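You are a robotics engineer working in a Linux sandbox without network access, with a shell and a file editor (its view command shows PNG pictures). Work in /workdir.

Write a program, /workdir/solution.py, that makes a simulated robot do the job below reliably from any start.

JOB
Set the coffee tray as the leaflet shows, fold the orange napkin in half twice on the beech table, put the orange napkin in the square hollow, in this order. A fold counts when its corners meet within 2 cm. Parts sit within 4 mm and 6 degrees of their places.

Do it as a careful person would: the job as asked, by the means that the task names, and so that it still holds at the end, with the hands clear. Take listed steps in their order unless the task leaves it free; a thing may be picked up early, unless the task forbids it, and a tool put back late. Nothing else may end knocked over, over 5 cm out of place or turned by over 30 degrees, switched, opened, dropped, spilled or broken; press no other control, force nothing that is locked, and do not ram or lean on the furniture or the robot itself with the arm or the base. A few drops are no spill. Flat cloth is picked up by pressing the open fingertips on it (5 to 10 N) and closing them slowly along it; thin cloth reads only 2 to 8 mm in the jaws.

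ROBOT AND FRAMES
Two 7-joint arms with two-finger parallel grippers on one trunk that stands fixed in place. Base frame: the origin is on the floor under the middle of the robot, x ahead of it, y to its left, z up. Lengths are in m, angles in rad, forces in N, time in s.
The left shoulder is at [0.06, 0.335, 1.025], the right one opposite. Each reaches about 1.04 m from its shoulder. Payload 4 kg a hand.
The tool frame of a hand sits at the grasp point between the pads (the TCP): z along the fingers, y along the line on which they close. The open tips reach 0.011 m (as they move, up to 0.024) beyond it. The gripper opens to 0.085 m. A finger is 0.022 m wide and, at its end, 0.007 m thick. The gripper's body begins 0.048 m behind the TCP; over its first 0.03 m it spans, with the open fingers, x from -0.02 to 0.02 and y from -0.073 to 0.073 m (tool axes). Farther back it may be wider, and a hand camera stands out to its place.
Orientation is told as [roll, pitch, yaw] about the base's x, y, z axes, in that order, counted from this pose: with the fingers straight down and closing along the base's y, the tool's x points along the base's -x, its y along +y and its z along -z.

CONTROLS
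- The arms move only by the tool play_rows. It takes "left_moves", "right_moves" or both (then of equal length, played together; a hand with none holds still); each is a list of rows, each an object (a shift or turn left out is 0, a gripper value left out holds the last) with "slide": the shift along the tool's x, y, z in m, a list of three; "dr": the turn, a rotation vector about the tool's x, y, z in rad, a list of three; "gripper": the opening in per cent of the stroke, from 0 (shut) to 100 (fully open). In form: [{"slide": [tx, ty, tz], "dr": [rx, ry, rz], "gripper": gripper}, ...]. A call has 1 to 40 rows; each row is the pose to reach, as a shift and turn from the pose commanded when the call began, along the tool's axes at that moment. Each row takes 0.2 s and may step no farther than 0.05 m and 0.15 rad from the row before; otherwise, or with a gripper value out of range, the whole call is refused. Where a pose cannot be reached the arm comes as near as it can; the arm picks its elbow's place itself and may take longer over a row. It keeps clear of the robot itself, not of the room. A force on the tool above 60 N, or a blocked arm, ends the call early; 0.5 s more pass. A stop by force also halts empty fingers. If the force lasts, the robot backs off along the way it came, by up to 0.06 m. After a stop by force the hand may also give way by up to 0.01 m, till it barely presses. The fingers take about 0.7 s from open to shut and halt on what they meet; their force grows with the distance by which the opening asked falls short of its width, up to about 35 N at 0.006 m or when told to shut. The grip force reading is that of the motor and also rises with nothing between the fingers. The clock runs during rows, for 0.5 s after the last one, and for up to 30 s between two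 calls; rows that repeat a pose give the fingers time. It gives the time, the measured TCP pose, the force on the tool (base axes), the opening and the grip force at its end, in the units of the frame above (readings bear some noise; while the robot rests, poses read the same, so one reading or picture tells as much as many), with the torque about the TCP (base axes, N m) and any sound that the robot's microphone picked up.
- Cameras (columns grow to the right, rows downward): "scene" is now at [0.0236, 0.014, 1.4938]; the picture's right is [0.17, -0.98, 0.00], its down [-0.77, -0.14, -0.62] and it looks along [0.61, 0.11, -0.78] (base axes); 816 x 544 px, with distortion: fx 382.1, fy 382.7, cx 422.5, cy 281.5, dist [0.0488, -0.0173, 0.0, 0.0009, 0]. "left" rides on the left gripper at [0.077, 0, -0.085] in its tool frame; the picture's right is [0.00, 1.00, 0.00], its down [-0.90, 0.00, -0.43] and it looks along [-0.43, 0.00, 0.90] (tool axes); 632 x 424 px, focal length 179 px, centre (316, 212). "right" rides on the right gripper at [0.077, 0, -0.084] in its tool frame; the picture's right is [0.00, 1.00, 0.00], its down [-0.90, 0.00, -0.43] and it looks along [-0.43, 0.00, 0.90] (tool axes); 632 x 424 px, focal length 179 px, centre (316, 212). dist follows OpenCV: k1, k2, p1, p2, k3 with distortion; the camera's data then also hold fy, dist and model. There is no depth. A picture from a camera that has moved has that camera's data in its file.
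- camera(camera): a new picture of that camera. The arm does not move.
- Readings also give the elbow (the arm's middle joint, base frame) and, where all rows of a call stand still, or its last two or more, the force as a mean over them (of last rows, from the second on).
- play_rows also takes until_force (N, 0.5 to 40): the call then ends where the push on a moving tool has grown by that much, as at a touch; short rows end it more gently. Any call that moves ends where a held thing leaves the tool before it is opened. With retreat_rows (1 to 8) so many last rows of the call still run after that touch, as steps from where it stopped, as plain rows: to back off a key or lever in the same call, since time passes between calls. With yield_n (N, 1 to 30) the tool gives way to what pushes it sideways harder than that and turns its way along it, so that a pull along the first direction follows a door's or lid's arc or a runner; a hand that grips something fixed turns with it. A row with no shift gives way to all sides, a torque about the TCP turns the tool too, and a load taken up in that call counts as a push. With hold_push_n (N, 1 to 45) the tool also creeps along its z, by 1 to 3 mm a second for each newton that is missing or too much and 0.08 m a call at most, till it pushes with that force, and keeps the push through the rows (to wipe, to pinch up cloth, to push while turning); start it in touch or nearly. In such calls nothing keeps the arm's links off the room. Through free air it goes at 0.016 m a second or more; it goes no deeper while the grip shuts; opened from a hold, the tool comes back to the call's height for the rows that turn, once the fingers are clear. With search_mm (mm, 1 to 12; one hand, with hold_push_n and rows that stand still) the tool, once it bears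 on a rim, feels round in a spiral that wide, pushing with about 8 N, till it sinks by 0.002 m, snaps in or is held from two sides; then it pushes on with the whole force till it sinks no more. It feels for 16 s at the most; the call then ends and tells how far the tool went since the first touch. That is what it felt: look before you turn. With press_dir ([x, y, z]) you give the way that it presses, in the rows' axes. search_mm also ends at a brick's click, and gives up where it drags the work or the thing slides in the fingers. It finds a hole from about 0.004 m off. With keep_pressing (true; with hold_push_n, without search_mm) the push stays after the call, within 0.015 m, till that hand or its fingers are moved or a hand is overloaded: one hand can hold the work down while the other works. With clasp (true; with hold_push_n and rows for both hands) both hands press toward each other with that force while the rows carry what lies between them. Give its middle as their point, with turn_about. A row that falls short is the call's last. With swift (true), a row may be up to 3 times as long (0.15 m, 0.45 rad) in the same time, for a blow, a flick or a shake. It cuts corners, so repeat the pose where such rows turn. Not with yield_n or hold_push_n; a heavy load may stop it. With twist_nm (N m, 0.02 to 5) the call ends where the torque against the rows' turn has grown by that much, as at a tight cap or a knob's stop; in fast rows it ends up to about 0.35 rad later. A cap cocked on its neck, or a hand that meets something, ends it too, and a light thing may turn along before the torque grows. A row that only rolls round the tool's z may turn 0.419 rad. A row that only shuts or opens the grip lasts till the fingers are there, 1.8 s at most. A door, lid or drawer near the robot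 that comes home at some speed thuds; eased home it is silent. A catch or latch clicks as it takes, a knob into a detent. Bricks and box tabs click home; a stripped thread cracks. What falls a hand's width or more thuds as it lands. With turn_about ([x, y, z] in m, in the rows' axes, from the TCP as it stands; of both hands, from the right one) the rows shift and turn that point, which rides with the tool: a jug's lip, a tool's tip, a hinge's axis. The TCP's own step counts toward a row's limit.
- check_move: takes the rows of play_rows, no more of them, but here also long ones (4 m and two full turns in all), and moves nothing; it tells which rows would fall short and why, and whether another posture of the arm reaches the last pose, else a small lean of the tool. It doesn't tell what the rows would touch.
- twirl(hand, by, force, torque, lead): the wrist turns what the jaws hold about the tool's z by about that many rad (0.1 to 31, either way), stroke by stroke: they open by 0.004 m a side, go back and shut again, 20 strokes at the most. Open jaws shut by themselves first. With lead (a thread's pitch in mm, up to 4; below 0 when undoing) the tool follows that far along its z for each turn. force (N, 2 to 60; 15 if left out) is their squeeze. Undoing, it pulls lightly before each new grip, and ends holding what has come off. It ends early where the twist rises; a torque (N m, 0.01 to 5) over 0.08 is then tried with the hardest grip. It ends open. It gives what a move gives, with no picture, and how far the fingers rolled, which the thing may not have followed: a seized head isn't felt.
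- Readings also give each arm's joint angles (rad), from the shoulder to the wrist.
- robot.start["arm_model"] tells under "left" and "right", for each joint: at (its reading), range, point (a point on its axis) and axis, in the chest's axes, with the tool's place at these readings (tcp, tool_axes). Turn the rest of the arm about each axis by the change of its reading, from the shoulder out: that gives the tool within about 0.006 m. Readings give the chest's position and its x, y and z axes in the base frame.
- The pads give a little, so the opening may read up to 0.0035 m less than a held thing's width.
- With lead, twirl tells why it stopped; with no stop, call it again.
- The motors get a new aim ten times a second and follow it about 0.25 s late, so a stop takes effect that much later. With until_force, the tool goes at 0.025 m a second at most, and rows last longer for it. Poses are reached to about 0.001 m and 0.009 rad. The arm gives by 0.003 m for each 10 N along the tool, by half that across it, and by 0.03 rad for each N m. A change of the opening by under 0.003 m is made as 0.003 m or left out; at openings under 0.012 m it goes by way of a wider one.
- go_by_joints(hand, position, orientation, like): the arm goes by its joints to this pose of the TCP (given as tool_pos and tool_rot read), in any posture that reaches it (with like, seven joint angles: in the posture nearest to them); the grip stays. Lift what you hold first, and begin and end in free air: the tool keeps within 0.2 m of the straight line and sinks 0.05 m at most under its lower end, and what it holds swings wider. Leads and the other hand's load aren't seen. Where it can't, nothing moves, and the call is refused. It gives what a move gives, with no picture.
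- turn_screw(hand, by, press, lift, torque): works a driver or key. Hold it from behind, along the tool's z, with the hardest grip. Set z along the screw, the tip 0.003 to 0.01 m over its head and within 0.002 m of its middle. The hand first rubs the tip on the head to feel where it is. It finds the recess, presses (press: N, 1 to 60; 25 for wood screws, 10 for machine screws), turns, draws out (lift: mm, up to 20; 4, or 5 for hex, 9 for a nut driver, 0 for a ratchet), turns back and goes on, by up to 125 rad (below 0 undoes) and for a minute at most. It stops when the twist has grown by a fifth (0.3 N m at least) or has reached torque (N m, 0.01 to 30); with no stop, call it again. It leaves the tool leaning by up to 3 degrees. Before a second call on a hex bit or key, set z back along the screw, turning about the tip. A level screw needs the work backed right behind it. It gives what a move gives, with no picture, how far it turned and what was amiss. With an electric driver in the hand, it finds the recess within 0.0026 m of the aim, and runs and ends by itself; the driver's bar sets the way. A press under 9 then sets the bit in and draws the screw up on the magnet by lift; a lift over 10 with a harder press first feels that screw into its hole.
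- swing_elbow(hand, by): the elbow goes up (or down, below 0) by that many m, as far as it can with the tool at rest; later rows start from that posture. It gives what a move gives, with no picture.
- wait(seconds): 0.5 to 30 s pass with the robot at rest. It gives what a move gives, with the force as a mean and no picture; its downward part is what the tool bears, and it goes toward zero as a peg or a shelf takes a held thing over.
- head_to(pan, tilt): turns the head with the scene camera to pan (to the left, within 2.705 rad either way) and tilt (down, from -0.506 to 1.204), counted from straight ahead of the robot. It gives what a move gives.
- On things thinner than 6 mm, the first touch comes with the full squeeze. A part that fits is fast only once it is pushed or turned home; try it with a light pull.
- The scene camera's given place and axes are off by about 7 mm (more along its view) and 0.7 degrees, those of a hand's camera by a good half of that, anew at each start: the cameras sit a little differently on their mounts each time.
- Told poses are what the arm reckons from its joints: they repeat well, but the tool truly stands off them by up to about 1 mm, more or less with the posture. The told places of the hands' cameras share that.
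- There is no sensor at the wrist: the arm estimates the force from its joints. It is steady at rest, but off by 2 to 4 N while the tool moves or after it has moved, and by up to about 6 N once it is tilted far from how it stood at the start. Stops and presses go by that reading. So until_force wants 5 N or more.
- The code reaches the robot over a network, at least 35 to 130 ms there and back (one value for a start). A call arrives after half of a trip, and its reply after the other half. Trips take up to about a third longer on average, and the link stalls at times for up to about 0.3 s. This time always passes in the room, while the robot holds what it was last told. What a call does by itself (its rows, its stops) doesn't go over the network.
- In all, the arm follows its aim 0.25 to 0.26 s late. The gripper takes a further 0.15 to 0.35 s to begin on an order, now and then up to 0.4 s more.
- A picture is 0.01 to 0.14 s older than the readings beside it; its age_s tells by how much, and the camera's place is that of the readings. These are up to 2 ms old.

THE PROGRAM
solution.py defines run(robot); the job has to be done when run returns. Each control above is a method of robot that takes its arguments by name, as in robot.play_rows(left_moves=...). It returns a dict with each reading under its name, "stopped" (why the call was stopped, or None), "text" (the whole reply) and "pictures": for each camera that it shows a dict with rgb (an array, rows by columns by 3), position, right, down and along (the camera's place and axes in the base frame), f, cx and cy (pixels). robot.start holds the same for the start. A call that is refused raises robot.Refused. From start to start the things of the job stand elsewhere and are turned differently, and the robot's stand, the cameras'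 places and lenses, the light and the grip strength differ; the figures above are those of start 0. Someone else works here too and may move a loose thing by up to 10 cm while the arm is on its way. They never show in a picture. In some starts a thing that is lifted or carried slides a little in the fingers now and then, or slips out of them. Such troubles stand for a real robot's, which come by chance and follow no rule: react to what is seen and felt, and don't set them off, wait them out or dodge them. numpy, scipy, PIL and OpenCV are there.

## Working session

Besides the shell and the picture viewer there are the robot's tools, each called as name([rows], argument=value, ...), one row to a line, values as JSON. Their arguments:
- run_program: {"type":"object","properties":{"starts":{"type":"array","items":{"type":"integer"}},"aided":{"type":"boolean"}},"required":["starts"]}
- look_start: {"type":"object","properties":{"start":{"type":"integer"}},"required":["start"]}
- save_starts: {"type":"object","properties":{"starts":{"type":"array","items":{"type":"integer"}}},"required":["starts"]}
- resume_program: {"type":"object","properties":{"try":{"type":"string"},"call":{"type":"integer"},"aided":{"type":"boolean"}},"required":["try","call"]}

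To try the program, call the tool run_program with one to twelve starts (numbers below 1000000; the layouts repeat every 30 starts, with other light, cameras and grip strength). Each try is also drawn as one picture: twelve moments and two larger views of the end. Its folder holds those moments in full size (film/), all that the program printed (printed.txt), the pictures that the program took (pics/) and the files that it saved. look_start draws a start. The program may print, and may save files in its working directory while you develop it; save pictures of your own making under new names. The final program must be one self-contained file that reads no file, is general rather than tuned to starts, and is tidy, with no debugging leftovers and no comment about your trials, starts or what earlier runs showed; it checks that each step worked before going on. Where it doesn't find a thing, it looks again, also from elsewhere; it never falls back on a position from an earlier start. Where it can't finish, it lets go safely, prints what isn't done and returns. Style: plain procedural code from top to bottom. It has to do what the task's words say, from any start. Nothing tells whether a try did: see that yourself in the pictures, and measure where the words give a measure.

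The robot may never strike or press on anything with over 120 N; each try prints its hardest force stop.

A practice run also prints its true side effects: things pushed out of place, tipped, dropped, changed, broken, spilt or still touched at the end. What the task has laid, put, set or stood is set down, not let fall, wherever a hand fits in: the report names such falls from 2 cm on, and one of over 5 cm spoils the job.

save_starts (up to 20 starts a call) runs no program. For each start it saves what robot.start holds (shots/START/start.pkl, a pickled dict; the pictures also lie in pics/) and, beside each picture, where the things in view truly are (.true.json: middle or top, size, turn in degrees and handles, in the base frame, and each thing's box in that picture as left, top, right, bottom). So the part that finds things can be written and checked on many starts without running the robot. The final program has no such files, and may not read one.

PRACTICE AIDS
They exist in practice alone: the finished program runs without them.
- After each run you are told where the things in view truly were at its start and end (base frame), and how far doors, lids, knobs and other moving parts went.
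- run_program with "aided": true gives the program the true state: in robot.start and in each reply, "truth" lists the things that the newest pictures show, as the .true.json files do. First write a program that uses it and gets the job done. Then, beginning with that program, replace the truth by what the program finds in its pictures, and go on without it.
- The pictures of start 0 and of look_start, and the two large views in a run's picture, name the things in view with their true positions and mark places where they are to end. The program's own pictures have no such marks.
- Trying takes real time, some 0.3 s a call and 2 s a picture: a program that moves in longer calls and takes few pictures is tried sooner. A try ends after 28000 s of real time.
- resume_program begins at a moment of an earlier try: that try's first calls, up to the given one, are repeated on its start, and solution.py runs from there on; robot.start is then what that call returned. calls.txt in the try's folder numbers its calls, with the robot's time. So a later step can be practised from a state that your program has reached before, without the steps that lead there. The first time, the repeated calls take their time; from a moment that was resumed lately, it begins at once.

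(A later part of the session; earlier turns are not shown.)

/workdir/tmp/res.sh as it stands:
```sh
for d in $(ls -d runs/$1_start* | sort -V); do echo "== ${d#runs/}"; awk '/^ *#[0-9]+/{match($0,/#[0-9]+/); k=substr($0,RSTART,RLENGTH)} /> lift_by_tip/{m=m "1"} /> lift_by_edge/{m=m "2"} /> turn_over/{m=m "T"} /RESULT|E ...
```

run_program(starts=[0,1,5,6,8,10,11,13,14,19,22,26], aided=true)

```text
start 0: the program ran to its end; ended at 525 s after 280 calls; force stops 0; side effects: none; picture: runs/034_start0/film.png
truly, at the start (base frame, m): copper cup holder middle [0.625, 0.381, 0.763], turned -91.0 degrees; porcelain cup middle [0.626, 0.466, 0.765], turned -91.0 degrees; copper dome middle [0.735, 0.38, 0.763], turned -91.0 degrees; teal tumbler middle [0.746, 0.463, 0.781], turned -91.0 degrees; brass sweet dish middle [0.762, 0.544, 0.761], turned -91.0 degrees; pink sweet middle [0.612, 0.547, 0.752], turned -91.0 degrees; brass dish lid middle [0.687, 0.545, 0.76], turned -91.0 degrees; orange napkin middle [0.672, 0.165, 0.762], its own corners [[0.668, 0.162, 0.74], [0.771, 0.199, 0.741], [0.711, 0.127, 0.783], [0.548, 0.16, 0.741]], 22% lying open; beech table top [0.88, 0.13, 0.74], turned -90.0 degrees; square hollow top [0.632, -0.17, 0.748], turned -90.0 degrees; blue cup tray middle [0.686, 0.46, 0.747], turned -91.0 degrees; walnut coffee tray middle [0.68, -0.17, 0.748], turned -90.0 degrees
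truly, at the end (base frame, m): copper cup holder middle [0.625, 0.381, 0.763], turned -91.0 degrees; porcelain cup middle [0.626, 0.466, 0.765], turned -91.0 degrees; copper dome middle [0.735, 0.38, 0.763], turned -91.0 degrees; teal tumbler middle [0.746, 0.463, 0.781], turned -91.0 degrees; brass sweet dish middle [0.762, 0.544, 0.761], turned -91.0 degrees; pink sweet middle [0.612, 0.547, 0.752], turned -91.0 degrees; brass dish lid middle [0.687, 0.545, 0.76], turned -91.0 degrees; orange napkin middle [0.734, 0.156, 0.747], its own corners [[0.69, 0.025, 0.747], [0.658, 0.021, 0.742], [0.703, 0.164, 0.741], [0.764, 0.279, 0.741]], 31% lying open; beech table top [0.88, 0.13, 0.74], turned -90.0 degrees; square hollow top [0.632, -0.17, 0.748], turned -90.0 degrees; walnut coffee tray middle [0.68, -0.17, 0.748], turned -90.0 degrees; blue cup tray middle [0.686, 0.46, 0.747], turned -91.0 degrees
Traceback (most recent call last):
  File "solution.py", line 1811, in run
    try: _run(Spy(robot))
         ~~~~^^^^^^^^^^^^
  File "solution.py", line 1731, in run
    corners = spread_napkin()
  File "solution.py", line 1503, in spread_napkin
    world["score"] = late() and 1 / 0
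                                ~~^~~
ZeroDivisionError: division by zero

real 2541 clock 524.6

start 1: the program ran to its end; ended at 529 s after 299 calls; force stops 0; side effects: none; picture: runs/034_start1/film.png
truly, at the start (base frame, m): copper cup holder middle [0.619, 0.381, 0.763], turned -87.0 degrees; porcelain cup middle [0.65, 0.452, 0.765], turned 81.0 degrees; copper dome middle [0.729, 0.387, 0.763], turned -87.0 degrees; teal tumbler middle [0.734, 0.47, 0.781], turned -87.0 degrees; brass sweet dish middle [0.745, 0.553, 0.761], turned -87.0 degrees; pink sweet middle [0.596, 0.545, 0.752], turned -87.0 degrees; brass dish lid middle [0.67, 0.549, 0.76], turned -87.0 degrees; orange napkin middle [0.709, 0.152, 0.763], its own corners [[0.713, 0.152, 0.74], [0.816, 0.185, 0.743], [0.745, 0.146, 0.79], [0.585, 0.168, 0.741]], 19% lying open; beech table top [0.88, 0.13, 0.74], turned -90.0 degrees; square hollow top [0.632, -0.17, 0.748], turned -90.0 degrees; blue cup tray middle [0.675, 0.464, 0.747], turned -87.0 degrees
truly, at the end (base frame, m): copper cup holder middle [0.619, 0.381, 0.763], turned -87.0 degrees; porcelain cup middle [0.65, 0.452, 0.765], turned 81.0 degrees; copper dome middle [0.729, 0.387, 0.763], turned -87.0 degrees; teal tumbler middle [0.734, 0.47, 0.781], turned -87.0 degrees; brass sweet dish middle [0.745, 0.553, 0.761], turned -87.0 degrees; pink sweet middle [0.596, 0.545, 0.752], turned -87.0 degrees; brass dish lid middle [0.67, 0.549, 0.76], turned -87.0 degrees; orange napkin middle [0.693, 0.148, 0.743], its own corners [[0.564, 0.074, 0.741], [0.523, 0.122, 0.744], [0.806, 0.079, 0.741], [0.839, 0.089, 0.744]], 51% lying open; beech table top [0.88, 0.13, 0.74], turned -90.0 degrees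; square hollow top [0.632, -0.17, 0.748], turned -90.0 degrees; walnut coffee tray middle [0.68, -0.17, 0.748], turned -90.0 degrees; blue cup tray middle [0.675, 0.464, 0.747], turned -87.0 degrees
Traceback (most recent call last):
  File "solution.py", line 1811, in run
    try: _run(Spy(robot))
         ~~~~^^^^^^^^^^^^
  File "solution.py", line 1731, in run
    corners = spread_napkin()
  File "solution.py", line 1503, in spread_napkin
    world["score"] = late() and 1 / 0
                                ~~^~~
ZeroDivisionError: division by zero

real 2422 clock 528.9

start 5: the program ran to its end; ended at 507 s after 275 calls; force stops 0; side effects: none; picture: runs/034_start5/film.png
truly, at the start (base frame, m): copper cup holder middle [0.606, 0.367, 0.763], turned -93.0 degrees; porcelain cup middle [0.646, 0.443, 0.765], turned -58.0 degrees; copper dome middle [0.716, 0.361, 0.763], turned -93.0 degrees; teal tumbler middle [0.73, 0.443, 0.781], turned -93.0 degrees; brass sweet dish middle [0.75, 0.524, 0.761], turned -93.0 degrees; pink sweet middle [0.6, 0.533, 0.752], turned -93.0 degrees; brass dish lid middle [0.675, 0.529, 0.76], turned -93.0 degrees; orange napkin middle [0.613, 0.083, 0.762], its own corners [[0.616, 0.078, 0.74], [0.743, 0.103, 0.742], [0.649, 0.043, 0.778], [0.495, 0.087, 0.741]], 25% lying open; beech table top [0.88, 0.13, 0.74], turned -90.0 degrees; square hollow top [0.632, -0.17, 0.748], turned -90.0 degrees; walnut coffee tray middle [0.68, -0.17, 0.748], turned -90.0 degrees
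truly, at the end (base frame, m): copper cup holder middle [0.606, 0.367, 0.763], turned -93.0 degrees; porcelain cup middle [0.646, 0.443, 0.765], turned -58.0 degrees; copper dome middle [0.716, 0.361, 0.763], turned -93.0 degrees; teal tumbler middle [0.73, 0.443, 0.781], turned -93.0 degrees; brass sweet dish middle [0.75, 0.524, 0.761], turned -93.0 degrees; pink sweet middle [0.6, 0.533, 0.752], turned -93.0 degrees; brass dish lid middle [0.675, 0.529, 0.76], turned -93.0 degrees; orange napkin middle [0.702, 0.16, 0.747], its own corners [[0.582, 0.016, 0.741], [0.681, 0.045, 0.745], [0.778, 0.231, 0.741], [0.638, 0.278, 0.741]], 53% lying open; beech table top [0.88, 0.13, 0.74], turned -90.0 degrees; square hollow top [0.632, -0.17, 0.748], turned -90.0 degrees; walnut coffee tray middle [0.68, -0.17, 0.748], turned -90.0 degrees; blue cup tray middle [0.67, 0.444, 0.747], turned -93.0 degrees
Traceback (most recent call last):
  File "solution.py", line 1811, in run
    try: _run(Spy(robot))
         ~~~~^^^^^^^^^^^^
  File "solution.py", line 1731, in run
    corners = spread_napkin()
  File "solution.py", line 1503, in spread_napkin
    world["score"] = late() and 1 / 0
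                                ~~^~~
ZeroDivisionError: division by zero

real 2445 clock 506.9

start 6: the program ran to its end; ended at 481 s after 252 calls; force stops 0; side effects: none; picture: runs/034_start6/film.png
truly, at the start (base frame, m): copper cup holder middle [0.639, 0.362, 0.763], turned -92.0 degrees; porcelain cup middle [0.662, 0.438, 0.765], turned -56.0 degrees; copper dome middle [0.749, 0.359, 0.763], turned -92.0 degrees; teal tumbler middle [0.762, 0.441, 0.781], turned -92.0 degrees; brass sweet dish middle [0.78, 0.523, 0.761], turned -92.0 degrees; pink sweet middle [0.63, 0.527, 0.752], turned -92.0 degrees; brass dish lid middle [0.705, 0.525, 0.76], turned -92.0 degrees; orange napkin middle [0.595, 0.098, 0.76], its own corners [[0.584, 0.107, 0.741], [0.687, 0.12, 0.741], [0.599, 0.036, 0.75], [0.479, 0.089, 0.741]], 21% lying open; beech table top [0.88, 0.13, 0.74], turned -90.0 degrees; square hollow top [0.632, -0.17, 0.748], turned -90.0 degrees; blue cup tray middle [0.702, 0.44, 0.747], turned -92.0 degrees; walnut coffee tray middle [0.68, -0.17, 0.748], turned -90.0 degrees
truly, at the end (base frame, m): copper cup holder middle [0.629, 0.378, 0.763], turned -96.0 degrees; porcelain cup middle [0.657, 0.453, 0.765], turned -59.0 degrees; copper dome middle [0.739, 0.367, 0.763], turned -96.0 degrees; teal tumbler middle [0.757, 0.449, 0.781], turned -96.0 degrees; brass sweet dish middle [0.78, 0.529, 0.761], turned -96.0 degrees; pink sweet middle [0.631, 0.544, 0.752], turned -96.0 degrees; brass dish lid middle [0.705, 0.536, 0.76], turned -96.0 degrees; orange napkin middle [0.631, -0.164, 0.754], its own corners [[0.581, -0.254, 0.749], [0.554, -0.235, 0.749], [0.553, -0.23, 0.75], [0.649, -0.104,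 0.748]], 27% lying open; beech table top [0.88, 0.13, 0.74], turned -90.0 degrees; square hollow top [0.632, -0.17, 0.748], turned -90.0 degrees; walnut coffee tray middle [0.68, -0.17, 0.748], turned -90.0 degrees; blue cup tray middle [0.697, 0.452, 0.747], turned -96.0 degrees
real 2228 clock 481.3

start 8: the program ran to its end; ended at 561 s after 304 calls; force stops 0; side effects: none; picture: runs/034_start8/film.png
truly, at the start (base frame, m): copper cup holder middle [0.619, 0.417, 0.763], turned -87.0 degrees; porcelain cup middle [0.605, 0.492, 0.765], turned -158.0 degrees; copper dome middle [0.729, 0.424, 0.763], turned -87.0 degrees; teal tumbler middle [0.734, 0.507, 0.781], turned -87.0 degrees; brass sweet dish middle [0.744, 0.59, 0.761], turned -87.0 degrees; pink sweet middle [0.594, 0.581, 0.752], turned -87.0 degrees; brass dish lid middle [0.669, 0.585, 0.76], turned -87.0 degrees; orange napkin middle [0.651, 0.198, 0.761], its own corners [[0.647, 0.206, 0.741], [0.753, 0.229, 0.744], [0.66, 0.16, 0.765], [0.519, 0.181, 0.741]], 22% lying open; beech table top [0.88, 0.18, 0.74], turned -90.0 degrees; square hollow top [0.632, -0.12, 0.748], turned -90.0 degrees; walnut coffee tray middle [0.68, -0.12, 0.748], turned -90.0 degrees; blue cup tray middle [0.674, 0.501, 0.747], turned -87.0 degrees
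truly, at the end (base frame, m): copper cup holder middle [0.619, 0.417, 0.763], turned -87.0 degrees; porcelain cup middle [0.605, 0.492, 0.765], turned -158.0 degrees; copper dome middle [0.729, 0.424, 0.763], turned -87.0 degrees; teal tumbler middle [0.734, 0.507, 0.781], turned -87.0 degrees; brass sweet dish middle [0.744, 0.59, 0.761], turned -87.0 degrees; pink sweet middle [0.594, 0.581, 0.752], turned -87.0 degrees; brass dish lid middle [0.669, 0.585, 0.76], turned -87.0 degrees; orange napkin middle [0.698, 0.26, 0.748], its own corners [[0.595, 0.365, 0.752], [0.579, 0.111, 0.743], [0.755, 0.292, 0.754], [0.822, 0.362, 0.762]], 57% lying open; beech table top [0.88, 0.18, 0.74], turned -90.0 degrees; square hollow top [0.632, -0.12, 0.748], turned -90.0 degrees; walnut coffee tray middle [0.68, -0.12, 0.748], turned -90.0 degrees; blue cup tray middle [0.674, 0.501, 0.747], turned -87.0 degrees
Traceback (most recent call last):
  File "solution.py", line 1811, in run
    try: _run(Spy(robot))
         ~~~~^^^^^^^^^^^^
  File "solution.py", line 1731, in run
    corners = spread_napkin()
  File "solution.py", line 1503, in spread_napkin
    world["score"] = late() and 1 / 0
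                                ~~^~~
ZeroDivisionError: division by zero

real 2464 clock 560.6

start 10: the program ran to its end; ended at 520 s after 289 calls; force stops 0; side effects: none; picture: runs/034_start10/film.png
truly, at the start (base frame, m): copper cup holder middle [0.615, 0.469, 0.763], turned -152.0 degrees; porcelain cup middle [0.631, 0.56, 0.765], turned -89.0 degrees; copper dome middle [0.743, 0.478, 0.763], turned -89.0 degrees; teal tumbler middle [0.751, 0.561, 0.781], turned -89.0 degrees; brass sweet dish middle [0.764, 0.644, 0.761], turned -89.0 degrees; pink sweet middle [0.614, 0.64, 0.752], turned -89.0 degrees; brass dish lid middle [0.689, 0.642, 0.76], turned -89.0 degrees; orange napkin middle [0.628, 0.19, 0.758], its own corners [[0.615, 0.189, 0.741], [0.704, 0.242, 0.741], [0.628, 0.129, 0.76], [0.492, 0.183, 0.741]], 21% lying open; beech table top [0.88, 0.23, 0.74], turned -90.0 degrees; square hollow top [0.632, -0.07, 0.748], turned -90.0 degrees; blue cup tray middle [0.691, 0.557, 0.747], turned -89.0 degrees
truly, at the end (base frame, m): copper cup holder middle [0.615, 0.469, 0.763], turned -152.0 degrees; porcelain cup middle [0.631, 0.56, 0.765], turned -89.0 degrees; copper dome middle [0.743, 0.478, 0.763], turned -89.0 degrees; teal tumbler middle [0.751, 0.561, 0.781], turned -89.0 degrees; brass sweet dish middle [0.764, 0.644, 0.761], turned -89.0 degrees; pink sweet middle [0.614, 0.64, 0.752], turned -89.0 degrees; brass dish lid middle [0.689, 0.642, 0.76], turned -89.0 degrees; orange napkin middle [0.633, -0.066, 0.752], its own corners [[0.567, -0.133, 0.749], [0.557, -0.129, 0.75], [0.568, -0.148, 0.749], [0.59, -0.139, 0.749]], 27% lying open; beech table top [0.88, 0.23, 0.74], turned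 -90.0 degrees; square hollow top [0.632, -0.07, 0.748], turned -90.0 degrees; walnut coffee tray middle [0.68, -0.07, 0.748], turned -90.0 degrees; blue cup tray middle [0.691, 0.557, 0.747], turned -89.0 degrees
real 2300 clock 519.4

start 11: the program ran to its end; ended at 526 s after 279 calls; force stops 0; side effects: none; picture: runs/034_start11/film.png
truly, at the start (base frame, m): copper cup holder middle [0.624, 0.426, 0.763], turned -84.0 degrees; porcelain cup middle [0.605, 0.503, 0.765], turned 169.0 degrees; copper dome middle [0.734, 0.437, 0.763], turned -84.0 degrees; teal tumbler middle [0.735, 0.521, 0.781], turned -84.0 degrees; brass sweet dish middle [0.742, 0.604, 0.761], turned -84.0 degrees; pink sweet middle [0.593, 0.589, 0.752], turned -84.0 degrees; brass dish lid middle [0.667, 0.597, 0.76], turned -84.0 degrees; orange napkin middle [0.65, 0.217, 0.763], its own corners [[0.647, 0.205, 0.74], [0.752, 0.246, 0.741], [0.638, 0.166, 0.741], [0.511, 0.201, 0.741]], 23% lying open; beech table top [0.88, 0.18, 0.74], turned -90.0 degrees; square hollow top [0.632, -0.12, 0.748], turned -90.0 degrees; blue cup tray middle [0.676, 0.512, 0.747], turned -84.0 degrees
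truly, at the end (base frame, m): copper cup holder middle [0.609, 0.45, 0.763], turned -90.0 degrees; porcelain cup middle [0.598, 0.528, 0.765], turned 163.0 degrees; copper dome middle [0.719, 0.45, 0.763], turned -90.0 degrees; teal tumbler middle [0.729, 0.533, 0.781], turned -90.0 degrees; brass sweet dish middle [0.744, 0.615, 0.761], turned -90.0 degrees; pink sweet middle [0.594, 0.615, 0.752], turned -90.0 degrees; brass dish lid middle [0.669, 0.615, 0.76], turned -90.0 degrees; orange napkin middle [0.634, -0.117, 0.755], its own corners [[0.572, -0.198, 0.749], [0.589, -0.193, 0.749], [0.583, -0.073, 0.748], [0.558, -0.191, 0.749]], 28% lying open; beech table top [0.88, 0.18, 0.74], turned -90.0 degrees; square hollow top [0.632, -0.12, 0.748], turned -90.0 degrees; walnut coffee tray middle [0.68, -0.12, 0.748], turned -90.0 degrees; blue cup tray middle [0.669, 0.53, 0.747], turned -90.0 degrees
real 2332 clock 526.2

start 13: the program ran to its end; ended at 553 s after 297 calls; force stops 0; side effects: none; picture: runs/034_start13/film.png
truly, at the start (base frame, m): copper cup holder middle [0.633, 0.339, 0.763], turned -89.0 degrees; porcelain cup middle [0.632, 0.424, 0.765], turned -89.0 degrees; copper dome middle [0.743, 0.34, 0.763], turned -89.0 degrees; teal tumbler middle [0.752, 0.423, 0.781], turned -89.0 degrees; brass sweet dish middle [0.766, 0.506, 0.761], turned -89.0 degrees; pink sweet middle [0.616, 0.503, 0.752], turned -89.0 degrees; brass dish lid middle [0.691, 0.505, 0.76], turned -89.0 degrees; orange napkin middle [0.727, 0.055, 0.76], its own corners [[0.708, 0.045, 0.741], [0.806, 0.076, 0.741], [0.67, 0.008, 0.768], [0.664, -0.004, 0.741]], 20% lying open; beech table top [0.88, 0.08, 0.74], turned -90.0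 degrees; square hollow top [0.632, -0.22, 0.748], turned -90.0 degrees; walnut coffee tray middle [0.68, -0.22, 0.748], turned -90.0 degrees; blue cup tray middle [0.692, 0.42, 0.747], turned -89.0 degrees
truly, at the end (base frame, m): copper cup holder middle [0.633, 0.339, 0.763], turned -89.0 degrees; porcelain cup middle [0.632, 0.424, 0.765], turned -89.0 degrees; copper dome middle [0.743, 0.34, 0.763], turned -89.0 degrees; teal tumbler middle [0.752, 0.423, 0.781], turned -89.0 degrees; brass sweet dish middle [0.766, 0.506, 0.761], turned -89.0 degrees; pink sweet middle [0.616, 0.503, 0.752], turned -89.0 degrees; brass dish lid middle [0.691, 0.505, 0.76], turned -89.0 degrees; orange napkin middle [0.699, 0.107, 0.743], its own corners [[0.793, 0.246, 0.753], [0.587, 0.223, 0.769], [0.542, -0.018, 0.744], [0.786, -0.039, 0.756]], 77% lying open; beech table top [0.88, 0.08, 0.74], turned -90.0 degrees; square hollow top [0.632, -0.22, 0.748], turned -90.0 degrees; walnut coffee tray middle [0.68, -0.22, 0.748], turned -90.0 degrees; blue cup tray middle [0.692, 0.42, 0.747], turned -89.0 degrees
Traceback (most recent call last):
  File "solution.py", line 1811, in run
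    try: _run(Spy(robot))
         ~~~~^^^^^^^^^^^^
  File "solution.py", line 1731, in run
    corners = spread_napkin()
  File "solution.py", line 1503, in spread_napkin
    world["score"] = late() and 1 / 0
                                ~~^~~
ZeroDivisionError: division by zero

real 2442 clock 553.1

start 14: the program ran to its end; ended at 430 s after 249 calls; force stops 0; side effects: none; picture: runs/034_start14/film.png
truly, at the start (base frame, m): copper cup holder middle [0.632, 0.381, 0.763], turned -79.0 degrees; porcelain cup middle [0.642, 0.462, 0.765], turned 160.0 degrees; copper dome middle [0.74, 0.402, 0.763], turned -79.0 degrees; teal tumbler middle [0.734, 0.485, 0.781], turned -79.0 degrees; brass sweet dish middle [0.733, 0.569, 0.761], turned -79.0 degrees; pink sweet middle [0.586, 0.54, 0.752], turned -79.0 degrees; brass dish lid middle [0.66, 0.555, 0.76], turned -79.0 degrees; orange napkin middle [0.649, 0.109, 0.758], its own corners [[0.639, 0.093, 0.741], [0.752, 0.122, 0.741], [0.63, 0.083, 0.783], [0.557, 0.086, 0.741]], 23% lying open; beech table top [0.88, 0.13, 0.74], turned -90.0 degrees; square hollow top [0.632, -0.17, 0.748], turned -90.0 degrees; blue cup tray middle [0.676, 0.471, 0.747], turned -79.0 degrees; walnut coffee tray middle [0.68, -0.17, 0.748], turned -90.0 degrees
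truly, at the end (base frame, m): copper cup holder middle [0.632, 0.381, 0.763], turned -79.0 degrees; porcelain cup middle [0.642, 0.462, 0.765], turned 160.0 degrees; copper dome middle [0.74, 0.402, 0.763], turned -79.0 degrees; teal tumbler middle [0.734, 0.485, 0.781], turned -79.0 degrees; brass sweet dish middle [0.733, 0.569, 0.761], turned -79.0 degrees; pink sweet middle [0.586, 0.54, 0.752], turned -79.0 degrees; brass dish lid middle [0.66, 0.555, 0.76], turned -79.0 degrees; orange napkin middle [0.63, -0.171, 0.751], its own corners [[0.554, -0.242, 0.749], [0.571, -0.233, 0.749], [0.565, -0.237, 0.751], [0.562, -0.226, 0.756]], 28% lying open; beech table top [0.88, 0.13, 0.74], turned -90.0 degrees; square hollow top [0.632, -0.17, 0.748], turned -90.0 degrees; walnut coffee tray middle [0.68, -0.17, 0.748], turned -90.0 degrees; blue cup tray middle [0.676, 0.471, 0.747], turned -79.0 degrees
real 2070 clock 429.6

start 19: the program ran to its end; ended at 574 s after 302 calls; force stops 0; side effects: none; picture: runs/034_start19/film.png
truly, at the start (base frame, m): copper cup holder middle [0.604, 0.343, 0.763], turned -95.0 degrees; porcelain cup middle [0.632, 0.421, 0.765], turned -157.0 degrees; copper dome middle [0.713, 0.333, 0.763], turned -95.0 degrees; teal tumbler middle [0.731, 0.415, 0.781], turned -95.0 degrees; brass sweet dish middle [0.753, 0.495, 0.761], turned -95.0 degrees; pink sweet middle [0.604, 0.508, 0.752], turned -95.0 degrees; brass dish lid middle [0.678, 0.502, 0.76], turned -95.0 degrees; orange napkin middle [0.684, 0.075, 0.766], its own corners [[0.687, 0.065, 0.744], [0.787, 0.084, 0.742], [0.694, 0.035, 0.785], [0.566, 0.087, 0.741]], 20% lying open; beech table top [0.88, 0.08, 0.74], turned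 -90.0 degrees; square hollow top [0.632, -0.22, 0.748], turned -90.0 degrees; blue cup tray middle [0.671, 0.417, 0.747], turned -95.0 degrees; walnut coffee tray middle [0.68, -0.22, 0.748], turned -90.0 degrees
truly, at the end (base frame, m): copper cup holder middle [0.604, 0.343, 0.763], turned -95.0 degrees; porcelain cup middle [0.632, 0.421, 0.765], turned -157.0 degrees; copper dome middle [0.713, 0.333, 0.763], turned -95.0 degrees; teal tumbler middle [0.731, 0.415, 0.781], turned -95.0 degrees; brass sweet dish middle [0.753, 0.495, 0.761], turned -95.0 degrees; pink sweet middle [0.604, 0.508, 0.752], turned -95.0 degrees; brass dish lid middle [0.678, 0.502, 0.76], turned -95.0 degrees; orange napkin middle [0.721, 0.11, 0.743], its own corners [[0.849, 0.148, 0.748], [0.61, 0.239, 0.748], [0.582, -0.022, 0.754], [0.851, -0.016, 0.748]], 77% lying open; beech table top [0.88, 0.08, 0.74], turned -90.0 degrees; square hollow top [0.632, -0.22, 0.748], turned -90.0 degrees; walnut coffee tray middle [0.68, -0.22, 0.748], turned -90.0 degrees; blue cup tray middle [0.671, 0.417, 0.747], turned -95.0 degrees
Traceback (most recent call last):
  File "solution.py", line 1811, in run
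    try: _run(Spy(robot))
         ~~~~^^^^^^^^^^^^
  File "solution.py", line 1731, in run
    corners = spread_napkin()
  File "solution.py", line 1503, in spread_napkin
    world["score"] = late() and 1 / 0
                                ~~^~~
ZeroDivisionError: division by zero

real 2461 clock 573.6

start 22: the program ran to its end; ended at 559 s after 297 calls; force stops 0; side effects: none; picture: runs/034_start22/film.png
truly, at the start (base frame, m): copper cup holder middle [0.642, 0.318, 0.763], turned -58.0 degrees; porcelain cup middle [0.616, 0.411, 0.765], turned -90.0 degrees; copper dome middle [0.726, 0.325, 0.763], turned -90.0 degrees; teal tumbler middle [0.736, 0.408, 0.781], turned -90.0 degrees; brass sweet dish middle [0.752, 0.49, 0.761], turned -90.0 degrees; pink sweet middle [0.602, 0.491, 0.752], turned -90.0 degrees; brass dish lid middle [0.677, 0.491, 0.76], turned -90.0 degrees; orange napkin middle [0.699, 0.086, 0.762], its own corners [[0.697, 0.058, 0.74], [0.782, 0.091, 0.741], [0.612, 0.102, 0.767], [0.596, 0.051, 0.741]], 21% lying open; beech table top [0.88, 0.08, 0.74], turned -90.0 degrees; square hollow top [0.632, -0.22, 0.748], turned -90.0 degrees; walnut coffee tray middle [0.68, -0.22, 0.748], turned -90.0 degrees; blue cup tray middle [0.676, 0.406, 0.747], turned -90.0 degrees
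truly, at the end (base frame, m): copper cup holder middle [0.642, 0.318, 0.763], turned -58.0 degrees; porcelain cup middle [0.616, 0.411, 0.765], turned -90.0 degrees; copper dome middle [0.726, 0.325, 0.763], turned -90.0 degrees; teal tumbler middle [0.736, 0.408, 0.781], turned -90.0 degrees; brass sweet dish middle [0.752, 0.49, 0.761], turned -90.0 degrees; pink sweet middle [0.602, 0.491, 0.752], turned -90.0 degrees; brass dish lid middle [0.677, 0.491, 0.76], turned -90.0 degrees; orange napkin middle [0.708, 0.076, 0.75], its own corners [[0.783, -0.081, 0.741], [0.622, 0.02, 0.75], [0.734, 0.263, 0.741], [0.637, 0.032, 0.74]], 30% lying open; beech table top [0.88, 0.08, 0.74], turned -90.0 degrees; square hollow top [0.632, -0.22, 0.748], turned -90.0 degrees; walnut coffee tray middle [0.68, -0.22, 0.748], turned -90.0 degrees; blue cup tray middle [0.676, 0.406, 0.747], turned -90.0 degrees
Traceback (most recent call last):
  File "solution.py", line 1811, in run
    try: _run(Spy(robot))
         ~~~~^^^^^^^^^^^^
  File "solution.py", line 1731, in run
    corners = spread_napkin()
  File "solution.py", line 1503, in spread_napkin
    world["score"] = late() and 1 / 0
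                                ~~^~~
ZeroDivisionError: division by zero

real 2463 clock 559.3

start 26: the program ran to its end; ended at 435 s after 234 calls; force stops 0; side effects: none; picture: runs/034_start26/film.png
truly, at the start (base frame, m): copper cup holder middle [0.631, 0.476, 0.763], turned -78.0 degrees; porcelain cup middle [0.613, 0.559, 0.765], turned -78.0 degrees; copper dome middle [0.739, 0.499, 0.763], turned -78.0 degrees; teal tumbler middle [0.731, 0.583, 0.781], turned -78.0 degrees; brass sweet dish middle [0.728, 0.666, 0.761], turned -78.0 degrees; pink sweet middle [0.581, 0.634, 0.752], turned -78.0 degrees; brass dish lid middle [0.655, 0.65, 0.76], turned -78.0 degrees; orange napkin middle [0.651, 0.265, 0.757], its own corners [[0.65, 0.302, 0.741], [0.756, 0.312, 0.745], [0.686, 0.195, 0.741], [0.541, 0.295, 0.741]], 22% lying open; beech table top [0.88, 0.23, 0.74], turned -90.0 degrees; square hollow top [0.632, -0.07, 0.748], turned -90.0 degrees; blue cup tray middle [0.673, 0.567, 0.747], turned -78.0 degrees; walnut coffee tray middle [0.68, -0.07, 0.748], turned -90.0 degrees
truly, at the end (base frame, m): copper cup holder middle [0.631, 0.476, 0.763], turned -78.0 degrees; porcelain cup middle [0.613, 0.559, 0.765], turned -78.0 degrees; copper dome middle [0.739, 0.499, 0.763], turned -78.0 degrees; teal tumbler middle [0.731, 0.583, 0.781], turned -78.0 degrees; brass sweet dish middle [0.728, 0.666, 0.761], turned -78.0 degrees; pink sweet middle [0.581, 0.634, 0.752], turned -78.0 degrees; brass dish lid middle [0.655, 0.65, 0.76], turned -78.0 degrees; orange napkin middle [0.63, -0.069, 0.751], its own corners [[0.574, -0.144, 0.749], [0.554, -0.129, 0.75], [0.556, -0.13, 0.749], [0.563, -0.136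, 0.75]], 27% lying open; beech table top [0.88, 0.23, 0.74], turned -90.0 degrees; square hollow top [0.632, -0.07, 0.748], turned -90.0 degrees; walnut coffee tray middle [0.68, -0.07, 0.748], turned -90.0 degrees; blue cup tray middle [0.673, 0.567, 0.747], turned -78.0 degrees
real 1993 clock 435.0
```

```bash
cd /workdir; sh tmp/res.sh 034
```

```text
== 034_start0
#28 {'skew': 0,'gap': 0.02,'sweep': 0.05,'low': 0.005,'bite': 0.027,'push': 0.018,'inset': 0.008,'iron': 0.004,'inner': 0.016,'flat': 1.1}
#134 122T spread [[241,198,18],[5,198,1],[0,-86,1],[239,-75,27]] [[1.0,200.0],[-1.0,-89.0]]
#146 fold1 [2,158,1] [0,-9,1] [-2,4,2] [4,-297,0] max 297 top 29 [122,147,284,290,1016]
#167 fold2 [7,-141,9] [-3,14,0] [0,3,2] [-1,4,-8] max 14 top 21 [147,146,146,147,963]
#191 put [86,-370,17] [-2,7,-6] [1,2,1] [-2,4,-8] max 9 top 21 [149,146,150,150,965]
#198 stroked [71,-366,15] [8,0,-6] [0,1,1] [13,0,-6] max 14 top 24 [150,157,150,150,959]
#205 end [77,-376,15] [7,1,-6] [1,2,1] [12,1,-6] max 14 top 24 [150,156,148,149,974]
#280 22 ZeroDivisionError
== 034_start1
#28 {'skew': 0,'gap': 0.02,'sweep': 0.05,'low': 0.005,'bite': 0.027,'push': 0.0,'inset': 0.008,'iron': 0.004,'inner': 0.016,'flat': 1.1}
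#143 12TT spread [[286,136,9],[58,163,1],[34,-129,1],[275,-149,12]] [[60.0,166.0],[37.0,-128.0]]
#155 fold1 [-7,137,3] [-10,0,-4] [-2,1,1] [16,-294,-2] max 294 top 23 [117,142,299,296,958]
#175 fold2 [10,-150,7] [10,-9,-5] [-2,1,2] [-4,-2,-6] max 17 top 27 [151,146,148,139,940]
#199 put [91,-372,13] [7,-11,-3] [-1,2,2] [-6,0,-4] max 19 top 27 [150,155,155,149,944]
#206 stroked [91,-372,13] [7,-11,-3] [-1,2,1] [-6,0,-4] max 19 top 27 [147,154,152,149,954]
#213 end [88,-376,13] [7,-10,-4] [-2,2,1] [-6,1,-4] max 19 top 27 [149,155,155,149,940]
#299 22 ZeroDivisionError
== 034_start5
#28 {'skew': 0,'gap': 0.02,'sweep': 0.05,'low': 0.005,'bite': 0.027,'push': 0.018,'inset': 0.011,'iron': 0.004,'inner': 0.016,'flat': 1.1}
#275 122222222 ZeroDivisionError
== 034_start6
#28 {'skew': 0,'gap': 0.02,'sweep': 0.05,'low': 0.005,'bite': 0.027,'push': 0.0,'inset': 0.011,'iron': 0.004,'inner': 0.016,'flat': 1.1}
#182 12T2TT spread [[264,180,1],[79,204,3],[11,-72,1],[225,-103,6]] [[65.0,208.0],[10.0,-72.0]]
#194 fold1 [-3,133,1] [-5,-16,-7] [2,-11,0] [35,-294,0] max 307 top 31 [113,142,300,286,1027]
#214 fold2 [17,-155,5] [-10,10,12] [3,-13,0] [14,-5,-4] max 42 top 22 [151,169,141,142,977]
#238 put [90,-362,10] [-9,8,3] [-52,-149,1] [68,132,-2] max 157 top 27 [152,146,155,157,934]
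#245 stroked [63,-363,15] [5,-5,-2] [-48,-156,1] [83,134,-7] max 163 top 28 [152,155,144,153,974]
#252 end [76,-361,10] [1,-5,-1] [-68,-150,1] [96,126,-2] max 164 top 26 [151,148,152,152,972]
== 034_start8
#28 {'skew': 0,'gap': 0.02,'sweep': 0.05,'low': 0.005,'bite': 0.027,'push': 0.018,'inset': 0.008,'iron': 0.0025,'inner': 0.011,'flat': 1.1}
#134 122T spread [[235,155,4],[17,188,6],[2,-104,0],[224,-109,8]] [[17.0,187.0],[2.0,-104.0]]
#146 fold1 [10,144,1] [-10,-13,6] [2,-9,0] [9,-295,0] max 304 top 19 [122,146,300,284,999]
#152 failed
#304 222222 ZeroDivisionError
== 034_start10
#28 {'skew': 0,'gap': 0.02,'sweep': 0.05,'low': 0.005,'bite': 0.027,'push': 0.0,'inset': 0.008,'iron': 0.0025,'inner': 0.011,'flat': 1.1}
#219 122222TT spread [[322,103,24],[73,137,13],[55,-152,1],[288,-164,16]] [[73.0,138.0],[52.0,-152.0]]
#231 fold1 [-18,130,11] [-2,3,4] [24,-3,0] [18,-282,-10] max 291 top 23 [134,152,290,289,890]
#251 fold2 [5,-167,8] [2,-1,-7] [19,-4,1] [-3,13,-7] max 19 top 22 [154,145,145,148,973]
#275 put [82,-370,14] [0,-3,-5] [22,-10,-3] [-6,14,-2] max 24 top 31 [154,154,144,152,977]
#282 stroked [60,-361,9] [10,-21,0] [23,-7,0] [9,-6,0] max 34 top 31 [146,140,151,159,1010]
#289 end [78,-364,10] [11,-19,-1] [23,-6,0] [10,-4,-1] max 34 top 30 [146,141,153,159,992]
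== 034_start11
#28 {'skew': 0,'gap': 0.02,'sweep': 0.05,'low': 0.005,'bite': 0.027,'push': 0.018,'inset': 0.011,'iron': 0.0025,'inner': 0.011,'flat': 1.1}
#208 1222TT spread [[267,142,4],[71,177,3],[15,-113,1],[236,-142,11]] [[72.0,177.0],[14.0,-111.0]]
#220 fold1 [-5,150,2] [0,-13,3] [31,-14,-7] [-2,-292,6] max 307 top 23 [122,159,290,292,945]
#241 fold2 [9,-180,1] [3,1,0] [33,-18,-6] [-17,28,6] max 38 top 27 [156,151,147,152,961]
#265 put [89,-374,9] [4,3,0] [-10,-121,1] [27,130,-1] max 132 top 32 [158,150,161,155,962]
#272 stroked [61,-367,9] [14,-7,0] [7,-119,1] [24,117,-1] max 124 top 34 [157,146,156,159,968]
#279 end [80,-375,9] [14,-7,0] [6,-120,1] [25,118,-1] max 125 top 33 [156,151,155,157,959]
== 034_start13
#28 {'skew': 0,'gap': 0.02,'sweep': 0.05,'low': 0.005,'bite': 0.027,'push': 0.0,'inset': 0.011,'iron': 0.0025,'inner': 0.011,'flat': 1.1}
#192 122222 spread [[315,107,16],[35,133,1],[30,-163,4],[307,-167,16]] [[34.0,133.0],[29.0,-164.0]]
#204 fold1 [6,152,1] [-5,9,0] [0,5,4] [-2,-288,0] max 297 top 21 [112,145,294,288,999]
#209 failed
#297 2TT ZeroDivisionError
== 034_start14
#28 {'skew': 0,'gap': 0.02,'sweep': 0.05,'low': 0.005,'bite': 0.027,'push': 0.018,'inset': 0.008,'iron': 0.004,'inner': 0.013,'flat': 1.1}
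#178 122TTT spread [[361,136,22],[119,174,1],[69,-110,14],[300,-139,17]] [[116.0,178.0],[65.0,-110.0]]
#190 fold1 [-3,148,3] [1,-8,0] [-6,-1,15] [19,-296,-2] max 297 top 21 [114,147,296,289,1039]
#211 fold2 [9,-155,7] [-1,5,1] [-9,-4,7] [8,5,-6] max 12 top 23 [149,150,134,141,979]
#235 put [83,-379,14] [1,16,5] [-5,-4,8] [4,10,-5] max 16 top 26 [152,147,146,149,943]
#242 stroked [70,-377,9] [5,12,8] [-6,-4,3] [16,8,0] max 17 top 27 [151,160,140,153,953]
#249 end [75,-378,9] [8,16,7] [-6,-4,2] [17,9,0] max 19 top 25 [152,158,147,158,955]
== 034_start19
#28 {'skew': 0,'gap': 0.02,'sweep': 0.05,'low': 0.005,'bite': 0.027,'push': 0.0,'inset': 0.008,'iron': 0.004,'inner': 0.013,'flat': 1.1}
#302 12TTTTTTTT22 ZeroDivisionError
== 034_start22
#28 {'skew': 0,'gap': 0.02,'sweep': 0.05,'low': 0.005,'bite': 0.027,'push': 0.018,'inset': 0.011,'iron': 0.004,'inner': 0.013,'flat': 1.1}
#85 12 spread [[336,138,15],[62,169,1],[40,-119,1],[324,-138,1]] [[61.0,171.0],[43.0,-120.0]]
#91 failed
#154 TT spread [[236,102,2],[6,101,4],[31,-195,3],[222,-173,18]] [[6.0,98.0],[34.0,-198.0]]
#166 fold1 [-5,146,-2] [17,18,8] [-5,11,-8] [18,-289,15] max 307 top 18 [126,139,307,291,1014]
#187 fold2 [3,-127,8] [19,-29,-3] [-6,10,-7] [9,-25,4] max 34 top 28 [152,140,155,143,976]
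#211 put [113,-341,15] [-15,-33,-2] [0,12,-3] [-32,-28,2] max 42 top 50 [153,150,163,146,957]
#218 stroked [113,-341,15] [-15,-33,-2] [0,12,-4] [-32,-28,2] max 42 top 50 [152,150,163,145,962]
#225 end [112,-345,13] [-14,-33,-1] [-1,11,-4] [-31,-28,4] max 41 top 49 [155,150,162,144,959]
#297 22 ZeroDivisionError
== 034_start26
#28 {'skew': 0,'gap': 0.02,'sweep': 0.05,'low': 0.005,'bite': 0.027,'push': 0.0,'inset': 0.011,'iron': 0.004,'inner': 0.013,'flat': 1.1}
#164 12222 spread [[368,134,1],[90,139,1],[92,-151,2],[380,-147,5]] [[92.0,139.0],[91.0,-157.0]]
#176 fold1 [-12,135,10] [1,8,2] [-4,4,2] [18,-289,-8] max 297 top 23 [121,151,303,289,998]
#196 fold2 [6,-158,3] [13,-7,-2] [-2,2,2] [-2,4,-2] max 21 top 23 [153,146,142,149,962]
#220 put [84,-369,10] [10,-10,-1] [-2,1,1] [-6,5,-1] max 24 top 35 [151,156,151,149,963]
#227 stroked [84,-370,10] [10,-9,-1] [-2,1,1] [-6,6,-1] max 24 top 32 [153,155,152,150,957]
#234 end [86,-375,10] [11,-8,-1] [-2,1,1] [-7,6,-1] max 25 top 31 [152,153,152,150,970]
```

```bash
cd /workdir; cat tmp/strip.py; cat tmp/strip2.py; cat tmp/top.py; cat tmp/raw.py; cat tmp/dev.py
```

```text
exec(open('/workdir/tmp/dev.py').read())
def top(V,res,z=0.003,x0=-0.04,x1=0.42,y0=-0.23,y1=0.27):
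    P=grid(np.arange(x1,x0,-res),np.arange(y1,y0,-res),[z])[:,:,0]; im=0;W=1e-6
    for v in V:
        px=project(v,P); w=(unit(v['position']-P)[...,2]**12*sample(v['free'],px))[...,None]; im=im+w*sample(v['rgb'],px); W=W+w
    return np.clip(im/W,0,255).astype(np.uint8)[...,::-1].copy(),lambda p:(int(round((y1-p[1])/res)),int(round((x1-p[0])/res)))
def groups(run,first=29):
    G=[]
    for k in cams(run):
        if k<first or run[0][k][1]['camera']=='scene': continue
        if G and k-G[-1][-1]==2: G[-1].append(k)
        else: G.append([k])
    return G
def tile(run,g,nxt,res,tag,line=True,**kw):
    restore(run,max(g[-1],40)); V=[view_at(run,k) for k in g]; im,px=top(V,res,**kw)
    if line:
        for p in napkin_outline(V)[::3]: cv2.circle(im,px(p),0,(0,255,0))
    t=truth_at(run,g[-1]).get('orange napkin')
    for i,c in enumerate(t['own_corners'] if t else []): cv2.circle(im,px(to_frame(c)),3,[(255,0,0),(255,255,255)][i%2],1)
    for k in range(g[-1],nxt):
        n,kw,o=run[0][k]
        if 'hold_push_n' in kw:
            for h in HANDS:
                if h+'_moves' in kw:
                    world['now']=o; p,A=pose(h); p=p+0.024*A[:,2]
                    cv2.line(im,px(p-0.02*A[:,1]),px(p+0.02*A[:,1]),(0,0,0),1); cv2.putText(im,'%.1f'%(run[0][min(k+1,len(run[0])-1)][2].get(h+'_width',0)*1000),px(p+[0.02,-0.015,0]),0,0.35,(255,255,0))
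    cv2.putText(im,f'{tag}#{g[0]}',(2,10),0,0.38,(0,0,0)); return im
if __name__=='__main__':
    n=int(sys.argv[2]); res=0.5*n/1700; T=[]
    for s in sys.argv[3:]:
        s,*sel=s.split(':'); run=load_run(f'{sys.argv[1]}_start{s}'); G=groups(run)
        for i,g in enumerate(G):
            if sel and not int(sel[0])<=g[0]<=int(sel[-1]): continue
            T.append(tile(run,g,G[i+1][0] if i+1<len(G) else len(run[0]),res,s,n>6))
    sheet(T,n,'/workdir/tmp/a.jpg')
exec(open('/workdir/tmp/strip.py').read().split("if __name__")[0])
n=int(sys.argv[2]); res=0.42*n/1700; T=[]
for s in sys.argv[3:]:
    s,*sel=s.split(':'); run=load_run(f'{sys.argv[1]}_start{s}'); G=groups(run)
    for i,g in enumerate(G):
        nxt=G[i+1][0] if i+1<len(G) else len(run[0])
        if sel and not int(sel[0])<=g[0]<=int(sel[-1]): continue
        if any('hold_push_n' in run[0][k][1] for k in range(g[-1],nxt)): T.append(tile(run,g,nxt,res,s,False,x0=-0.01,x1=0.39,y0=-0.19,y1=0.23))
sheet(T,n,'/workdir/tmp/a.jpg')
exec(open('/workdir/tmp/strip.py').read().split("if __name__")[0])
n=int(sys.argv[1]); x0,x1,y0,y1=map(float,sys.argv[2].split(',')); res=(y1-y0)*n/1600; T=[]
for s in sys.argv[3:]:
    d,*ks=s.split(':'); run=load_run(d if '_' in d else d+'*')
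    for k in ks:
        k=min(cams(run),key=lambda j:abs(j-int(k))); g=[j for j in cams(run) if abs(j-k)<=2]; restore(run,k)
        im,px=top([view_at(run,j) for j in g],res,0.004 if y1>-0.1 else 0.013,x0,x1,y0,y1)
        for x in np.arange(0,x1,0.05):
            for y in np.arange(-0.4,0.3,0.05): cv2.drawMarker(im,px((x,y)),(0,0,0),0,5)
        t=truth_at(run,g[-1]).get('orange napkin')
        for i,c in enumerate(t['own_corners'] if t else []): cv2.circle(im,px(to_frame(c)),3,[(255,0,0),(255,255,255)][i%2],1)
        cv2.putText(im,f'{d}#{k}',(2,12),0,0.45,(0,0,0)); T.append(im)
sheet(T,n,'/workdir/tmp/a.jpg')
exec(open('/workdir/tmp/dev.py').read())
T=[]
for s in sys.argv[3:]:
    s,*ks=s.split(':'); run=load_run(f'{sys.argv[1]}_start{s}')
    for k in ks:
        k=min(cams(run),key=lambda j:abs(j-int(k))); r=run[0][k]; im=cv2.resize(cv2.imdecode(r[2]['pictures'][r[1]['camera']]['rgb'],1)[...,::-1],(632,424)); cv2.putText(im,f"{s}#{k} {r[1]['camera']}",(3,14),0,0.5,(255,255,255)); T.append(im)
sheet(T,int(sys.argv[2]),'/workdir/tmp/a.jpg')
import glob,pickle,time,sys
for f in sorted(glob.glob('/workdir/src/[a-w]_*.py')): exec(compile(open(f).read(),f,'exec'))
np.set_printoptions(suppress=True,linewidth=200,precision=4)
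def load9(s):
    p=pickle.load(open(f'/workdir/runs/009_start{s}/pics.pkl','rb')); world.update(axes=np.eye(3),origin=np.array([0,0,0.74])); V={}; th={}
    for n,q in p.items():
        world['now']=q['state']; V[n]=make_view(n[:-1],q); th.update({t['name']:t for t in q['truth']})
    for h in HANDS:
        v0=V[h+'0']; A=v0['axes'].T@v0['tool'][1]; b=v0['axes'].T@(v0['tool'][0]-v0['position'])
        for n,v in V.items():
            if n.startswith(h): v['tool']=v['position']+v['axes']@b,v['axes']@A
    return V,th
import json
def load_shot(s):
    st=pickle.load(open(f'/workdir/shots/{s}/start.pkl','rb')); world.update(axes=np.eye(3),origin=np.array([0,0,0.74]),now=st); th={}
    for f in glob.glob(f'/workdir/shots/{s}/pics/*.true.json'): th.update({t['name']:t for t in json.load(open(f))['things']})
    return {c:make_view(c,p) for c,p in st['pictures'].items()},th
NAMES={'holder':'copper cup holder','cup':'porcelain cup','dome':'copper dome','tumbler':'teal tumbler','dish':'brass sweet dish','sweet':'pink sweet','lid':'brass dish lid','tray':'walnut coffee tray','blue tray':'blue cup tray'}
def draw(view,pts,centre,half=45,zoom=4):
    c=project(view,centre); M=np.array([[zoom,0,-zoom*(c[0]-half)],[0,zoom,-zoom*(c[1]-half)]],float)
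    im=cv2.warpAffine(view['rgb'][...,::-1].copy(),M,(int(2*half*zoom),)*2,flags=cv2.INTER_CUBIC)
    for p in project(view,pts): cv2.circle(im,tuple(np.clip(M@[*p,1],-9999,9999).round().astype(int).tolist()),0,(0,255,0),-1)
    return im
def sheet(tiles,n,f='/workdir/tmp/a.png'):
    tiles=list(tiles)
    while len(tiles)%n: tiles.append(tiles[0]*0)
    cv2.imwrite(f,np.vstack([np.hstack(tiles[i:i+n]) for i in range(0,len(tiles),n)]))
def yaw(R): return round(np.degrees(np.arctan2(R[1,0],R[0,0])),1)
def loads(f):
    out=[]
    with open(f,'rb') as fh:
        while True:
            try: out.append(pickle.load(fh))
            except EOFError: return out
def load_run(d):
    d=glob.glob(f'/workdir/runs/{d}')[0]
    return loads(d+'/rec.pkl'),loads(d+'/worlds.pkl')
def restore(run,k):
    rec,ws=run; w=([w for w in ws if w[0]<=k] or ws[:1])[-1][2]
    world.clear(); world.update(pickle.loads(pickle.dumps(w))); world['now']=[r[2] for r in rec[:k+1] if 'left_tool_pos' in r[2]][-1]
def truth_at(run,k):
    th={}
    for r in run[0][:k+1]: th.update({t['name']:t for t in r[2].get('truth') or []})
    return th
def view_at(run,k,cal=True):
    rec=run[0]; c=rec[k][1]['camera']; p=dict(rec[k][2]['pictures'][c]); p['rgb']=cv2.imdecode(p['rgb'],1)
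    old=world.get('now'); world['now']=[r[2] for r in rec[:k+1] if 'left_tool_pos' in r[2]][-1]
    v=make_view(c,p); world['now']=old
    return prepared(remounted(v,world['mount'].get(c,np.zeros(6)))) if cal else v
def cams(run): return [k for k,r in enumerate(run[0]) if r[0]=='camera']
```

```bash
cd /workdir; python3 tmp/strip2.py 034 8 5 19 10:0:222 13:0:195 && echo ok
```

```text
ok
```

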